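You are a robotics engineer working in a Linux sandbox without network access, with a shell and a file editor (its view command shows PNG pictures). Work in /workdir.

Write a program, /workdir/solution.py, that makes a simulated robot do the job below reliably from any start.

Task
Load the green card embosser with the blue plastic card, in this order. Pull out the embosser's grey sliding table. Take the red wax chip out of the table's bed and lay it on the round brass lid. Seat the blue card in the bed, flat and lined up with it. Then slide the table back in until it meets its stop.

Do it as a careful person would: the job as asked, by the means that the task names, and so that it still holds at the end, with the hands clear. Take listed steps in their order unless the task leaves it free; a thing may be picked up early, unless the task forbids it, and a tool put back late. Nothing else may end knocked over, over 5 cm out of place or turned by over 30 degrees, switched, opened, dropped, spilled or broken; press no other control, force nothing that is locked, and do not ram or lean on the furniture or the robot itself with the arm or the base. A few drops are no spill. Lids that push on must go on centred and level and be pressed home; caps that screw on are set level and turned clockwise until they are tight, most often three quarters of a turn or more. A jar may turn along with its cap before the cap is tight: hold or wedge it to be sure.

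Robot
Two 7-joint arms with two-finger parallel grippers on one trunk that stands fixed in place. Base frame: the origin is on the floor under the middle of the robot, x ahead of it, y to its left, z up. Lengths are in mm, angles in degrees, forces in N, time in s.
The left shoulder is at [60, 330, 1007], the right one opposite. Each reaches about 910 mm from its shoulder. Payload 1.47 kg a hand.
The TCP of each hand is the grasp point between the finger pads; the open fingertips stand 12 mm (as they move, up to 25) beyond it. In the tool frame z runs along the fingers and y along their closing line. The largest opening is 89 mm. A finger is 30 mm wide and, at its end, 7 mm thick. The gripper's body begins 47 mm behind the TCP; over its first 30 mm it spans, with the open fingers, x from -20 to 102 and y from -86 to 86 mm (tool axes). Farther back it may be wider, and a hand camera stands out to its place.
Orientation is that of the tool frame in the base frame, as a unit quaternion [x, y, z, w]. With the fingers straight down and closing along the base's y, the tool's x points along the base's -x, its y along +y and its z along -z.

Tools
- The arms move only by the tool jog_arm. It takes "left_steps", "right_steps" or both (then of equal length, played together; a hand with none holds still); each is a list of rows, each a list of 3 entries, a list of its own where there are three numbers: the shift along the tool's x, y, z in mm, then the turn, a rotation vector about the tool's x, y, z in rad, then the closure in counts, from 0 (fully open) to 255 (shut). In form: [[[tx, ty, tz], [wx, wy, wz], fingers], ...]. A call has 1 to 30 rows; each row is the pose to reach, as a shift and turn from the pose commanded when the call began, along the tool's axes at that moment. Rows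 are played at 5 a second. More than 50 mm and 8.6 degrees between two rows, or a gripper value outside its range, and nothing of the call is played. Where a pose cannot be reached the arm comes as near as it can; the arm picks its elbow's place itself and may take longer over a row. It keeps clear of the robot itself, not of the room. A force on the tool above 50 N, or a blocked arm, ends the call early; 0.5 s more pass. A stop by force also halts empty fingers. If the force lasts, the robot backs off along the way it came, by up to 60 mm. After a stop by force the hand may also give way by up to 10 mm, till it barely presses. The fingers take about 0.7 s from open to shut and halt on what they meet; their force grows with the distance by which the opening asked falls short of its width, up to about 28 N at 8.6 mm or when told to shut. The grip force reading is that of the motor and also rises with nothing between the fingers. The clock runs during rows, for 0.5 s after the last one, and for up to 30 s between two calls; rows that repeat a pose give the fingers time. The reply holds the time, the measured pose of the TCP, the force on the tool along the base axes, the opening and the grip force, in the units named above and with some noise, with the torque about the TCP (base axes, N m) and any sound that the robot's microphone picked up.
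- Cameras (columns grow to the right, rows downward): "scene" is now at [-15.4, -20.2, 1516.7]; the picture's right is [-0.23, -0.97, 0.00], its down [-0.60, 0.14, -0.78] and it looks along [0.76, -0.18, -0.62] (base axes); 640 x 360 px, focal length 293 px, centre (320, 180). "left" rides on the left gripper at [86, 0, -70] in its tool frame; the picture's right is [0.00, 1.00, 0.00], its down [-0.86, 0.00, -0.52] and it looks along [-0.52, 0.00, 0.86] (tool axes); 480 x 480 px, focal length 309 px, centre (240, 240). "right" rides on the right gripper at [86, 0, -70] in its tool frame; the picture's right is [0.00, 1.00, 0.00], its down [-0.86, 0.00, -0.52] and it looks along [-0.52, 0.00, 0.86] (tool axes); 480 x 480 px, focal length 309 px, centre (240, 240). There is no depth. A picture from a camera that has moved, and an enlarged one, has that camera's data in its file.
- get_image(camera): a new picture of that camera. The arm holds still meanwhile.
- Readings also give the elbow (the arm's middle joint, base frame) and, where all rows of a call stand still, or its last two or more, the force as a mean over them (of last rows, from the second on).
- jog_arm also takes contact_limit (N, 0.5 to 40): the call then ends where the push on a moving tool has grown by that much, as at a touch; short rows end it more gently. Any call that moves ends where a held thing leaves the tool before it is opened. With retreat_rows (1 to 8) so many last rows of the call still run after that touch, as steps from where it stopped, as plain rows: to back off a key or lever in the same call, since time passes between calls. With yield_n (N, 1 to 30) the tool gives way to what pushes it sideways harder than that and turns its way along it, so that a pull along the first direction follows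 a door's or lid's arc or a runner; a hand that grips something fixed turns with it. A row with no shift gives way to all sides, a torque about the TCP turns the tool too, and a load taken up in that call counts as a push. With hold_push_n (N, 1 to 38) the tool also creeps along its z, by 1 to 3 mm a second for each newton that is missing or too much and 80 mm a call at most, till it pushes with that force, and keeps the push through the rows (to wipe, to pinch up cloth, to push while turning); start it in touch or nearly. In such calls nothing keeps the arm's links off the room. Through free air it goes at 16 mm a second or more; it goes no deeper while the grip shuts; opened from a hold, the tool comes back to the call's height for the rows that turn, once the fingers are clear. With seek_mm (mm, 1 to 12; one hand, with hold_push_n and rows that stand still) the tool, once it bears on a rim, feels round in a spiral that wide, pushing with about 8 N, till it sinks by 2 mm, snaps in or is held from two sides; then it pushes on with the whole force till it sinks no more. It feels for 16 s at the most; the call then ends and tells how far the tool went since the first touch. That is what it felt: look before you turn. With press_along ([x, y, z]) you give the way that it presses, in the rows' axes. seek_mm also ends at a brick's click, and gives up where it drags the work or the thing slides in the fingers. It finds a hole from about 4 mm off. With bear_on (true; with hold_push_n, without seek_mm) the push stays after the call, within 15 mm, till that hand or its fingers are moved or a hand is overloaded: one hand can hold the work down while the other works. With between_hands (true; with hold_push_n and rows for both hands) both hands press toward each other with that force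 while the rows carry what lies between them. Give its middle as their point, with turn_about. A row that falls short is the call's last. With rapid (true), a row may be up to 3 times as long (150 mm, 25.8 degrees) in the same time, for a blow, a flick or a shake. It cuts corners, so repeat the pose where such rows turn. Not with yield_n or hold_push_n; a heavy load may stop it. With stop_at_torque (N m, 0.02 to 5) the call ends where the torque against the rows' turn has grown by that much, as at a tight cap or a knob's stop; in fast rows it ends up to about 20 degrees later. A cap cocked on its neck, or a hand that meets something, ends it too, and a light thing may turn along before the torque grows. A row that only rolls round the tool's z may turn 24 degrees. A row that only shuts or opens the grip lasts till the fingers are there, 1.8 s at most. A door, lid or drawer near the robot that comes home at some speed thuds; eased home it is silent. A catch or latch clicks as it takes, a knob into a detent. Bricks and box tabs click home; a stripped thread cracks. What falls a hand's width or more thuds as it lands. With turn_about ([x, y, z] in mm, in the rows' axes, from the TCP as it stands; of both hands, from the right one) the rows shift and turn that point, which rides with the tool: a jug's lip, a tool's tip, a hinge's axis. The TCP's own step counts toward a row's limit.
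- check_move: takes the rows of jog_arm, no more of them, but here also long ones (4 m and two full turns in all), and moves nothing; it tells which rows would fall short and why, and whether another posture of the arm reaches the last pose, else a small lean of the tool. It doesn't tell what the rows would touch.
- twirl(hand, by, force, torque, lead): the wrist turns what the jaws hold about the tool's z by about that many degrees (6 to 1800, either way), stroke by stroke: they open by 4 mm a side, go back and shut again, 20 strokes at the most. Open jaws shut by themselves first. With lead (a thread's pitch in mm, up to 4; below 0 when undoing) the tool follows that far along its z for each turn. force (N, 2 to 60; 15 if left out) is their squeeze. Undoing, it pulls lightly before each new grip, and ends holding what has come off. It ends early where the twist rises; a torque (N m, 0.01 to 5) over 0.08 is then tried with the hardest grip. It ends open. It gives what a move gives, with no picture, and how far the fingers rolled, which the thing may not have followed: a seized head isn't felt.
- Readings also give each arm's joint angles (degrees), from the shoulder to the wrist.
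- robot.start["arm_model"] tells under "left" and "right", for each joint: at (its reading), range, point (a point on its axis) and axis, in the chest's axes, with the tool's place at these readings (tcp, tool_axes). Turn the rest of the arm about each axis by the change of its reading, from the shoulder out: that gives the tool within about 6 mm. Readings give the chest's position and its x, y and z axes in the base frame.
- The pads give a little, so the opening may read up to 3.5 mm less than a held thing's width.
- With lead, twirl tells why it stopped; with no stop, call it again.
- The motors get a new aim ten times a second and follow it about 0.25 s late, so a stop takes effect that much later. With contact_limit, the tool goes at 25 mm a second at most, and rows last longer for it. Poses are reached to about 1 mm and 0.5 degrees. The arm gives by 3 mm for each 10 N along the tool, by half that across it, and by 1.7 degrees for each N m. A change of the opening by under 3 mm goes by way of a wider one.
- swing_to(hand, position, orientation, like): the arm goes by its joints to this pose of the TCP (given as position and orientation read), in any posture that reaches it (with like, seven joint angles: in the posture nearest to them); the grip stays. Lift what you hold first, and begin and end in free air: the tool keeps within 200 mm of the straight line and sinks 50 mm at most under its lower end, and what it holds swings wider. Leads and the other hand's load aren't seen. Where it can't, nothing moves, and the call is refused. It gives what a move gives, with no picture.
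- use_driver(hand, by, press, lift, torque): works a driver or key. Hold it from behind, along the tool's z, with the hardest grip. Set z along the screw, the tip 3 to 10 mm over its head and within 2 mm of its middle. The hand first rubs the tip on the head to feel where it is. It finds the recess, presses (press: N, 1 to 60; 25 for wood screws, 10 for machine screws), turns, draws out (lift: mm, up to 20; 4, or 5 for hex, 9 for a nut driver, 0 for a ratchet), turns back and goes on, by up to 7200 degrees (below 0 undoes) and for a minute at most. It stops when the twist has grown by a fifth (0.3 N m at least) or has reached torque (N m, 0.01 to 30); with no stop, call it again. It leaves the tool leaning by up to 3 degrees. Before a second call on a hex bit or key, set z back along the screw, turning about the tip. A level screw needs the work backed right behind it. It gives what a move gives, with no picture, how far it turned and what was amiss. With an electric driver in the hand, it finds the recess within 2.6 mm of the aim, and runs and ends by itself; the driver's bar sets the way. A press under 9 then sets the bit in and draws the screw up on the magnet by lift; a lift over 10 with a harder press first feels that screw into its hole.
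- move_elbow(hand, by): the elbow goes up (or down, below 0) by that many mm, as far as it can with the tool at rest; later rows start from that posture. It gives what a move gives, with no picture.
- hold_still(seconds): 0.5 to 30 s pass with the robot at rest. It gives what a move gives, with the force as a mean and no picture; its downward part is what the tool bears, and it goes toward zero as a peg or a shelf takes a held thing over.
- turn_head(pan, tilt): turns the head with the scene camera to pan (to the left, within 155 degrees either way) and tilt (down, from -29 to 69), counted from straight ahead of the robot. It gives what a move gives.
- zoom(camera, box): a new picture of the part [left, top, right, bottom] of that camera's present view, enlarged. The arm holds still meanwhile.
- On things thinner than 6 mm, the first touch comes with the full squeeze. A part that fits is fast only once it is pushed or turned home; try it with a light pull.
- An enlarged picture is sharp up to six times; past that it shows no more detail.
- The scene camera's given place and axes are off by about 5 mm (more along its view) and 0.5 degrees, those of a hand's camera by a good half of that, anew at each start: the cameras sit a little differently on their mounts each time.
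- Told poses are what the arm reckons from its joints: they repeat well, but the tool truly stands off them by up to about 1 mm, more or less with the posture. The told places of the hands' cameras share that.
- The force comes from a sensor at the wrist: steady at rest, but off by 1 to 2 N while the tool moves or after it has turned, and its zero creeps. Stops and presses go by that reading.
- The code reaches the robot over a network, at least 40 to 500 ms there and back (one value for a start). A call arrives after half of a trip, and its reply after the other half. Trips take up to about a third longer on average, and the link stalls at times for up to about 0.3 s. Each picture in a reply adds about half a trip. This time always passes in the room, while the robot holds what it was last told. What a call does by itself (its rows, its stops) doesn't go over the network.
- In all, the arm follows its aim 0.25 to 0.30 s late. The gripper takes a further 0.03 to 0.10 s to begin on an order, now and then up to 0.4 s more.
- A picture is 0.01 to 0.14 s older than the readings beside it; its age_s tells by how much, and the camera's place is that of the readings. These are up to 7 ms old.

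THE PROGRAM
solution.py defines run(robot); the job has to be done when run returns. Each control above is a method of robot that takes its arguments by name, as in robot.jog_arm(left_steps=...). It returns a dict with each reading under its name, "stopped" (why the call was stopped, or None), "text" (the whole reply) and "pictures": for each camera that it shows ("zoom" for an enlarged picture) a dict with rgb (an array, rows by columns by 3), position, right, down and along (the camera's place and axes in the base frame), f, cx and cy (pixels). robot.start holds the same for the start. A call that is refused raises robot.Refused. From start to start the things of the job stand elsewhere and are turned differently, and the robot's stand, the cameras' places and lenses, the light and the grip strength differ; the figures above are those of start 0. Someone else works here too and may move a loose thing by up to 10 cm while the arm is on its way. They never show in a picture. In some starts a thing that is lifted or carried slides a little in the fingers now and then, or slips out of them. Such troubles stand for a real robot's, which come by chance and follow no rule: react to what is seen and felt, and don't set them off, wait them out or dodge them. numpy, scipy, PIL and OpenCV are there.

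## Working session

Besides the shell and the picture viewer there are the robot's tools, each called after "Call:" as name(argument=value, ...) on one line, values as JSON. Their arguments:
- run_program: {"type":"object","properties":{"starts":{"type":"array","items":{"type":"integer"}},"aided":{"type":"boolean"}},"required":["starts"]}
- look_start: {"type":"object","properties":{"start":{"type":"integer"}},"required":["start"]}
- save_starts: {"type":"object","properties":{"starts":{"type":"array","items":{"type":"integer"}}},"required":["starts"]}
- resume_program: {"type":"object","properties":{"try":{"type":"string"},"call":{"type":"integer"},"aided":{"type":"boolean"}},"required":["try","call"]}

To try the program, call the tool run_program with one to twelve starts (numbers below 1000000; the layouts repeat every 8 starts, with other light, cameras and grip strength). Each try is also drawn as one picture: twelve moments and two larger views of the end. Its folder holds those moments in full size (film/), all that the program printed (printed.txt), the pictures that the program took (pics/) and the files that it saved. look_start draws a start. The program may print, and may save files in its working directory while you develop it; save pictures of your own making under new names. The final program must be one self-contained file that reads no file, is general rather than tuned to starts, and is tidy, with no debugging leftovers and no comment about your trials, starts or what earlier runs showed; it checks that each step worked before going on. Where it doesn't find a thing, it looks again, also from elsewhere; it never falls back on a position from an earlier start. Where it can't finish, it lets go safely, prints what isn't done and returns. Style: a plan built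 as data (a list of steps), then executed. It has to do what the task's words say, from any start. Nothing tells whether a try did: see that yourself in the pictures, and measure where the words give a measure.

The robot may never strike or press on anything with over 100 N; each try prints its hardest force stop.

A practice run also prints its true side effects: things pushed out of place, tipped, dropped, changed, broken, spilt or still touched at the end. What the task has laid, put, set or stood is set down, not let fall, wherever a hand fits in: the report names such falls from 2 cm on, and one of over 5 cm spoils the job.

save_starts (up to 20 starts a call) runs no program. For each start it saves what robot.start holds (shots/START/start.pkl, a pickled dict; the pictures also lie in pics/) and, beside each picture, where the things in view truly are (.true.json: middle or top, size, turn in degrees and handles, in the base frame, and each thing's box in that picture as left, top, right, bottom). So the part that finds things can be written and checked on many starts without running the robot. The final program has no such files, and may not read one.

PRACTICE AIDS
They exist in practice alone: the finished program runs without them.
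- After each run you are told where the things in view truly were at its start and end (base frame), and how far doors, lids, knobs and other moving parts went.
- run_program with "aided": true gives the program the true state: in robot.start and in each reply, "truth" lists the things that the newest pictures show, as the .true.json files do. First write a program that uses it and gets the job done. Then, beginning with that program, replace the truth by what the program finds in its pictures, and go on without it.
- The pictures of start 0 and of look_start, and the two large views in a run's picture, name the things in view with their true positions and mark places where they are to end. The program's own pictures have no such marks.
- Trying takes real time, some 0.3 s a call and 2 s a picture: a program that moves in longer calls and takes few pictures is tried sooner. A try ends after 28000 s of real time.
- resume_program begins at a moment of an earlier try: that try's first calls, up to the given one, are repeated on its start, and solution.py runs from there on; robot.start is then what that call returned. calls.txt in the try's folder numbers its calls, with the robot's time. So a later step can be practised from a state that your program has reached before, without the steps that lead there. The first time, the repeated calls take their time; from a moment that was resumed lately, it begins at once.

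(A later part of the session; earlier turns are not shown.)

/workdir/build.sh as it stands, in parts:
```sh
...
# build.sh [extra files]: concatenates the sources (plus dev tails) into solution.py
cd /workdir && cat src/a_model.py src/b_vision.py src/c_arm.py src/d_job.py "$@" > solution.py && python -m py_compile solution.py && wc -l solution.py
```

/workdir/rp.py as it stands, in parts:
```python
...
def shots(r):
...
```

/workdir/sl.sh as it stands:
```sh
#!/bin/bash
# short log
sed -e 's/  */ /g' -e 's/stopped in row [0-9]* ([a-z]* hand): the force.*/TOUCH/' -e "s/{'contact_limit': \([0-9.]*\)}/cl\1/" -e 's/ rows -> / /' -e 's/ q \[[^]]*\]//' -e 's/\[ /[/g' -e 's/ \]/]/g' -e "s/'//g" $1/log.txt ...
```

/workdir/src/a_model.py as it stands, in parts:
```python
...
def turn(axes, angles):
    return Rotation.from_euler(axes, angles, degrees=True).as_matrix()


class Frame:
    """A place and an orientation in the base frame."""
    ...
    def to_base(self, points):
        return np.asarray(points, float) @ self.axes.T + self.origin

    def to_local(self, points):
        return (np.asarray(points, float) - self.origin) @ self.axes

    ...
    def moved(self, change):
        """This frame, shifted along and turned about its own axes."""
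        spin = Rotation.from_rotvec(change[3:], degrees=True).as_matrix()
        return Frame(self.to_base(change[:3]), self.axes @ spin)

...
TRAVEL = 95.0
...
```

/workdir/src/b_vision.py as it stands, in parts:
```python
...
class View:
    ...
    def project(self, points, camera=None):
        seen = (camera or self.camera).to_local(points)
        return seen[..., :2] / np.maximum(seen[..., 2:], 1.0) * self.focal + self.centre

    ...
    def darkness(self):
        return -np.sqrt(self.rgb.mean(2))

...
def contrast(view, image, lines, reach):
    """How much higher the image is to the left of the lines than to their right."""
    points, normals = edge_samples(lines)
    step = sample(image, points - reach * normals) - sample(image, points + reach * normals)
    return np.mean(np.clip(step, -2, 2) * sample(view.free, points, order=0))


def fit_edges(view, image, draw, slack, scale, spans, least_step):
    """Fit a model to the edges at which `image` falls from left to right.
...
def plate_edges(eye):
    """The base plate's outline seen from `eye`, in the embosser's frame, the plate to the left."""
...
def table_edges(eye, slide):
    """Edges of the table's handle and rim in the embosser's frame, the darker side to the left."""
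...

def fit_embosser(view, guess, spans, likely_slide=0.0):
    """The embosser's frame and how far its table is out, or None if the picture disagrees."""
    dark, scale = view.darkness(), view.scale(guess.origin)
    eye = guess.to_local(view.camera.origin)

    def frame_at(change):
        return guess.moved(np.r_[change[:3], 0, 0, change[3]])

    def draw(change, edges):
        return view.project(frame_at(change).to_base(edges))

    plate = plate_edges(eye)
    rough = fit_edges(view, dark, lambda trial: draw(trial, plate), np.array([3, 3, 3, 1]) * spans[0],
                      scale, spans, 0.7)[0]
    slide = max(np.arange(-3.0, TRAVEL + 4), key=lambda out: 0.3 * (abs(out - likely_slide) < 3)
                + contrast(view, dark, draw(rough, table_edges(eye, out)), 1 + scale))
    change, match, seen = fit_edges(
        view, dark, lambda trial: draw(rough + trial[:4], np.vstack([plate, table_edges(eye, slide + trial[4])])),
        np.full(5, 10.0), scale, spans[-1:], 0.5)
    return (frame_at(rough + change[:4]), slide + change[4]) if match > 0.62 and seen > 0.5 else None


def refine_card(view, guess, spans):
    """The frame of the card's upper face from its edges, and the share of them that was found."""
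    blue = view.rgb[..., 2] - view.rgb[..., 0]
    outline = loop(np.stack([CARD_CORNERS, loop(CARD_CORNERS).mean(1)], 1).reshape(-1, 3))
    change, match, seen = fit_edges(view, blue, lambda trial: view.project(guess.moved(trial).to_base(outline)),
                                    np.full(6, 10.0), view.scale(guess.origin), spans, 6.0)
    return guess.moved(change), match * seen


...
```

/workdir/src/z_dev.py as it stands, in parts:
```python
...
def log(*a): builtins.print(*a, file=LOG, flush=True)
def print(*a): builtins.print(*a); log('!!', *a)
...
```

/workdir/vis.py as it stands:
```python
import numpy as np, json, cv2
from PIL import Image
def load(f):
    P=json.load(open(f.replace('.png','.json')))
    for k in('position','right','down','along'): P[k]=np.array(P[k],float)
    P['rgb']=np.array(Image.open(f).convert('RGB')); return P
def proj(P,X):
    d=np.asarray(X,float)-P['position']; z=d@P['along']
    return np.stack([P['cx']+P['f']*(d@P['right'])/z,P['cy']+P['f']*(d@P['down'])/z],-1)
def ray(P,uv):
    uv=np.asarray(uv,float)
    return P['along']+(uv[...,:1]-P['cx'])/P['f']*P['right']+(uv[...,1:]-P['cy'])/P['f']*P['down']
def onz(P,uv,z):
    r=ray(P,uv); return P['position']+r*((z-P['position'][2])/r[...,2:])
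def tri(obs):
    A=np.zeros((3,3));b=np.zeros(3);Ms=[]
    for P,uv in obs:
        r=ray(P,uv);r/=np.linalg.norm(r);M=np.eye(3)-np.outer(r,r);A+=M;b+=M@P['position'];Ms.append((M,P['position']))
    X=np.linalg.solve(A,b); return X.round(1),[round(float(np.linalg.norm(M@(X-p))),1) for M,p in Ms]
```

View /tmp/m.png

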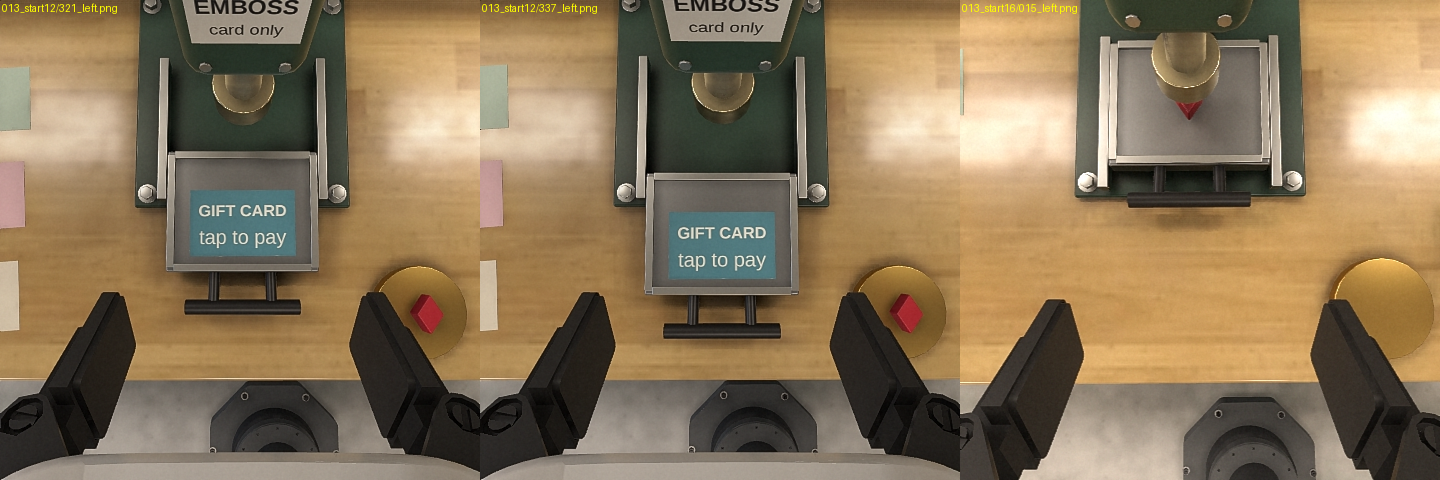

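```bash
cd /workdir && for s in 9 10 12; do echo "#### $s"; ./sl.sh runs/013_start$s 140 | awk '/TEST/,0' | grep -E "sight card|free_spot|held|!!|hold_push" | sed -e 's/ cpu.*//' -e 's/ F \[.*{hold/ {hold/' | head -23; done
```

```text
#### 9
!! seat the card in the bed: the card is no longer between the fingers
 sight card [667.2 -87.4 907.4 168.9 7.4] TRUE ([668.0, -89.0, 906.0], -11.0, 7)
 free_spot_for_card [21.7 12.5 0.]
68 l 8 [690.5 -106.1 931.4 -0.1 34.8 0.] w 0.0 {hold_push_n: 4} 
69 l 5 [712.1 -93.1 928.2 -0.1 34.6 0.] w 0.0 {hold_push_n: 4} 
 sight card [667.6 -87. 907.3 168.8 7.2] TRUE ([669.0, -88.0, 906.0], -11.0, 7)
 free_spot_for_card [21.7 12.5 0.]
78 l 8 [690.6 -107.1 931.1 -0.1 35.2 -0.2] w 0.0 {hold_push_n: 4} 
79 l 5 [711.4 -95.5 928.4 -0.1 34.7 -0.3] w 0.0 {hold_push_n: 4} 
 sight card [668. -87. 907.4 168.9 7.4] TRUE ([669.0, -88.0, 906.0], -11.0, 7)
 free_spot_for_card [21.7 12.5 0.]
88 l 8 [690.6 -105.8 931.2 -0.3 35.2 -0.] w 0.0 {hold_push_n: 4} 
89 l 5 [711.6 -93.1 928.4 -0.1 35.2 0.] w 0.0 {hold_push_n: 4} 
 sight card [667.7 -86.9 907.4 168.8 7.4] TRUE ([669.0, -88.0, 906.0], -11.0, 7)
 free_spot_for_card [21.7 12.5 0.]
98 l 8 [690.2 -106.5 931.4 0.1 35. -0.1] w 0.0 {hold_push_n: 4} 
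99 l 5 [711.9 -94. 928.4 0.1 34.8 -0.] w 0.0 {hold_push_n: 4} 
 sight card [668. -86.6 907.4 168.8 7.4] TRUE ([669.0, -88.0, 906.0], -11.0, 7)
 free_spot_for_card [21.7 12.5 0.]
108 l 8 [691. -106.1 931.2 0.1 35.2 -0.1] w 0.0 {hold_push_n: 4} 
109 l 5 [711.9 -92.9 928.2 0.1 35. -0.] w 0.0 {hold_push_n: 4} 
 sight card [668.1 -86.8 907.3 168.7 7.3] TRUE ([669.0, -88.0, 906.0], -11.0, 7)
 free_spot_for_card [21.7 12.5 0.]
#### 10
!! seat the card in the bed: the card is no longer between the fingers
 sight card [758.8 -137.6 909.3 55.9 14.6] TRUE ([760.0, -137.0, 909.0], 56.0, 15)
 free_spot_for_card [39. -22.5 0.]
72 r 8 [776.2 -134.7 934. 0. 35.2 0.1] w 0.0 {hold_push_n: 4} 
73 r 9 [813.9 -155.8 928.8 0. 34.9 0.1] w 0.0 {hold_push_n: 4} 
 sight card [759. -137.8 909.2 56.3 14.6] TRUE ([760.0, -138.0, 909.0], 56.0, 15)
 free_spot_for_card [30.3 -17.5 0.]
82 r 8 [775.2 -135.4 934.1 -0.2 35.2 0.2] w 0.0 {hold_push_n: 4} 
83 r 8 [804.3 -151.8 928.8 -0. 35.2 0.3] w 0.0 {hold_push_n: 4} 
 sight card [759.7 -137.9 909.1 56.3 14.4] TRUE ([761.0, -138.0, 909.0], 56.0, 15)
 free_spot_for_card [30.3 -17.5 0.]
92 r 8 [776.1 -135.1 933.8 -0. 35.4 0.4] w 0.0 {hold_push_n: 4} 
93 r 8 [805.2 -151.9 928.8 0. 35.2 0.5] w 0.0 {hold_push_n: 4} 
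 sight card [760. -137.4 908.8 56.6 14.1] TRUE ([761.0, -137.0, 908.0], 57.0, 14)
 free_spot_for_card [30.3 -17.5 0.]
103 r 8 [775.9 -136.1 933.9 -0.2 35.3 0.1] w 0.0 {hold_push_n: 4} 
104 r 8 [806.4 -152.7 928.9 -0.2 35.2 0.2] w 0.0 {hold_push_n: 4} 
 sight card [760.4 -137.4 908.7 56.7 14.1] TRUE ([762.0, -137.0, 908.0], 57.0, 14)
 free_spot_for_card [30.3 -17.5 0.]
114 r 8 [775.8 -136.4 933.8 -0.1 35.5 0.] w 0.0 {hold_push_n: 4} 
115 r 8 [805.4 -153. 928.7 -0.1 35.3 0.] w 0.0 {hold_push_n: 4} 
 sight card [760.8 -137.2 908.7 57. 14.] TRUE ([762.0, -137.0, 908.0], 57.0, 14)
 free_spot_for_card [30.3 -17.5 0.]
#### 12
!! seat the card in the bed: the card is no longer between the fingers
 sight card False TRUE ([668.0, 29.0, 917.0], -58.0, 19)
 sight card [668.6 28.9 918.4 122.3 19.2] TRUE ([668.0, 29.0, 917.0], -58.0, 19)
 sight card [668.9 28.4 918.3 122.3 19.] TRUE ([668.0, 29.0, 917.0], -58.0, 19)
 measure_held_card ([-11.4 -0.1 17.], [669.4 28. 943.2], [119.1 -13.2 -15.9], TRUE, ([669.0, 28.0, 944.0], -57.0, 20))
75 l 7 [651.7 98.5 961.3 -84.7 41.5 -0.5] w 48.3 F [-0.1, -1.3, 0.2] t 178.0 cl12.0 stopped in row 6 (left hand): the held thing left the to
!! seat the card in the bed: the card is no longer between the fingers
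 sight card [647.8 93.5 925.8 93.3 0.1] TRUE ([648.0, 94.0, 927.0], -87.0, 0)
 sight card [648.6 93.3 928.5 93.3 3.6] TRUE ([648.0, 94.0, 927.0], -87.0, 0)
 sight card [648.4 93.2 925.9 93.4 0.2] TRUE ([648.0, 94.0, 927.0], -87.0, 0)
 sight card [648.6 93.1 928.2 93.3 3.2] TRUE ([648.0, 94.0, 927.0], -87.0, 0)
 sight card [648.5 93.2 925.7 93.5 0.1] TRUE ([648.0, 94.0, 927.0], -87.0, 0)
 sight card [648.8 93.3 925.2 93.4 5.7] TRUE ([648.0, 94.0, 927.0], -87.0, 0)
!! take the card: the card does not stay where it was seen
 sight card [648.9 93. 922. 92. 12.2] TRUE ([648.0, 94.0, 927.0], -87.0, 0)
 sight card False TRUE ([648.0, 94.0, 927.0], -87.0, 0)
 sight card [646.6 95. 923.9 93.6 0.9] TRUE ([648.0, 94.0, 927.0], -87.0, 0)
 sight card False TRUE ([648.0, 94.0, 927.0], -87.0, 0)
 sight card [646.6 94.9 923.9 93.8 1.7] TRUE ([648.0, 94.0, 927.0], -87.0, 0)
 free_spot_for_card [28.6 26. 0.]
132 l 8 [640.9 87.3 956.4 -0.1 35.2 -0.1] w 0.0 {hold_push_n: 4} 
133 l 8 [669.2 113.2 953.5 -0.3 35. -0.] w 0.0 {hold_push_n: 4} 
 sight card [674.7 112.2 926.2 92. 0.4] TRUE ([674.0, 112.0, 924.0], -88.0, 0)
```

```bash
cd /workdir && python - <<'EOF'
s=open('src/b_vision.py').read()
a=s.index("def fit_embosser"); b=s.index("def refine_card")
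s=s[:a]+'''def fit_embosser(view, guess, likely_slide=0.0):
    """The embosser's frame, how far its table is out, and the share of its edges that agree."""
    dark, scale = view.darkness(), view.scale(guess.origin)
    eye = guess.to_local(view.camera.origin)
    plate = plate_edges(eye)

    def frame_at(change):
        return guess.moved(np.r_[change[:3], 0, 0, change[3]])

    def draw(change, edges):
        return view.project(frame_at(change).to_base(edges))

    def fit_plate(start, spans):
        change, match, _ = fit_edges(view, dark, lambda trial: draw(start + trial, plate),
                                     np.array([40, 40, 40, 15]), scale, spans, 0.7)
        return start + change, match

    steps = np.arange(-30.0, 31, 6)
    coarse = max((np.r_[shift, 0] for shift in product(steps, repeat=3)),
                 key=lambda trial: contrast(view, dark, draw(trial, plate), 5 * scale))
    fits = [fit_plate(start, spans) for start in (np.zeros(4), coarse) for spans in ((6, 3, 2), (20, 12, 6, 3, 2))]
    rough = max(fits, key=lambda fit: fit[1] + contrast(view, dark, draw(fit[0], plate), 4 * scale))[0]
    slide = max(np.arange(-1.0, TRAVEL + 2), key=lambda out: 0.3 * (abs(out - likely_slide) < 3)
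                + contrast(view, dark, draw(rough, table_edges(eye, out)), 1 + scale))
    change, match, seen = fit_edges(
        view, dark, lambda trial: draw(rough + trial[:4], np.vstack([plate, table_edges(eye, slide + trial[4])])),
        np.full(5, 10.0), scale, (2, 1.5), 0.5)
    return frame_at(rough + change[:4]), slide + change[4], match * (seen > 0.5)


'''+s[b:]
open('src/b_vision.py','w').write(s)
EOF
cat > t9.py <<'EOF'
from rp import *
rng=np.random.default_rng(1)
for r in sys.argv[1:]:
  lines=open(r+'/log.txt').read().split('\n'); ns=[]; last=None
  for l in lines:
    if re.match(r'\d+ (get_image|zoom)',l): last=int(l.split()[0])
    if 'fit_embosser' in l and last not in ns: ns.append(last)
  o=[]
  for n,f,h,v,T,E in shots(r):
    if n not in ns[:3]+ns[-1:]: continue
    res=[]
    for k in range(6):
        fr,sl,m=fit_embosser(v,Frame(E+rng.uniform(-25,25,3),turn('z',rng.uniform(-3,3)))); res.append(np.r_[fr.origin-E,sl,m*100])
    res=np.array(res); o.append(f'{h[0]} {np.median(res,0).round(0).astype(int).tolist()} ptp {np.ptp(res[:,:4],axis=0).max():.1f} min {res[:,4].min():.0f} |')
  print(r[5:],*o)
EOF
python t9.py runs/011* runs/012* runs/013*
```

```text
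011_start1 z [3, -8, 0, 12, 85] ptp 0.7 min 85 | l [0, -1, 0, 1, 94] ptp 0.1 min 94 | l [0, -1, 0, 95, 100] ptp 45.2 min 71 | l [0, -1, 0, 0, 95] ptp 0.1 min 94 |
012_start2 z [-4, 6, 22, 0, 75] ptp 0.1 min 75 | l [2, 1, 0, 0, 89] ptp 0.1 min 85 | l [1, 1, 1, 95, 100] ptp 0.1 min 99 | r [-1, 1, -1, 0, 94] ptp 0.1 min 88 |
012_start8 z [2, -8, 3, 16, 76] ptp 0.2 min 74 | l [0, 1, 0, 0, 87] ptp 0.1 min 85 | l [0, 1, 0, 96, 96] ptp 5.2 min 92 | l [0, 1, 0, 0, 83] ptp 57.5 min 82 |
013_start10 z [-3, 4, -5, 20, 70] ptp 9.5 min 70 | l [0, 0, 0, 0, 97] ptp 56.5 min 70 | l [0, 0, 0, 95, 100] ptp 0.1 min 100 | r [-1, 0, 0, 95, 98] ptp 0.1 min 98 |
013_start12 z [-12, 4, 12, 12, 83] ptp 1.0 min 83 | l [0, 1, 1, 0, 98] ptp 0.2 min 98 | l [0, 1, 1, 95, 100] ptp 92.3 min 67 | l [1, 1, 1, 95, 100] ptp 0.1 min 100 |
013_start16 z [-9, -7, -10, 10, 77] ptp 0.1 min 76 | l [0, -1, 0, 0, 91] ptp 0.1 min 90 |
013_start9 z [3, 2, 2, 12, 82] ptp 1.0 min 82 | l [0, 1, 0, 0, 97] ptp 0.1 min 96 | l [0, 1, 0, 95, 99] ptp 0.1 min 99 | l [0, 1, 0, 0, 91] ptp 0.1 min 85 |
```

```bash
cd /workdir && cat > t9.py <<'EOF'
from rp import *
rng=np.random.default_rng(1); tot=0
for r in sys.argv[1:]:
  lines=open(r+'/log.txt').read().split('\n'); ns=[]; last=None
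  for l in lines:
    if re.match(r'\d+ (get_image|zoom)',l): last=int(l.split()[0])
    if 'fit_embosser' in l and last not in ns: ns.append(last)
  for n,f,h,v,T,E in shots(r):
    if n not in ns[1:3]+ns[-1:]: continue
    for k in range(8):
        d=rng.uniform(-25,25,3); y=rng.uniform(-3,3); tot+=1
        fr,sl,m=fit_embosser(v,Frame(E+d,turn('z',y)))
        if abs(fr.origin-E).max()>3 or min(abs(sl),abs(sl-95))>2:
            f2,s2,m2=fit_embosser(v,fr)
            print(r[5:],n,d,round(y,1),np.r_[fr.origin-E,fr.yaw,sl,m*100],np.r_[f2.origin-E,f2.yaw,s2,m2*100])
print(tot)
EOF
python t9.py runs/011* runs/012* runs/013*
```

```text
011_start1 26 [-15.4  15.1 -15.4] -2.5 [  9.2  15.9 -44.7  -0.1  86.5  70.5] [ 34.1  15.9 -44.4  -0.1   2.2  66.7]
012_start8 26 [-19.1  -7.  -20.3] 0.6 [ -4.7   0.6  -0.2   0.   90.4 100. ] [ 0.4  0.6 -0.3 -0.  95.5 92. ]
012_start8 82 [ 16.3 -21.9 -20.4] 2.8 [ 31.2 -19.9 -57.5   0.1  -5.2  82.4] [ 31.  -19.9 -57.4   0.1  -5.3  80.2]
013_start12 334 [ 17.8 -14.  -16.7] 2.5 [ 33.  -15.7 -45.   -0.1   1.3  69.6] [ 33.6 -15.7 -45.   -0.    1.8  68.5]
152
```

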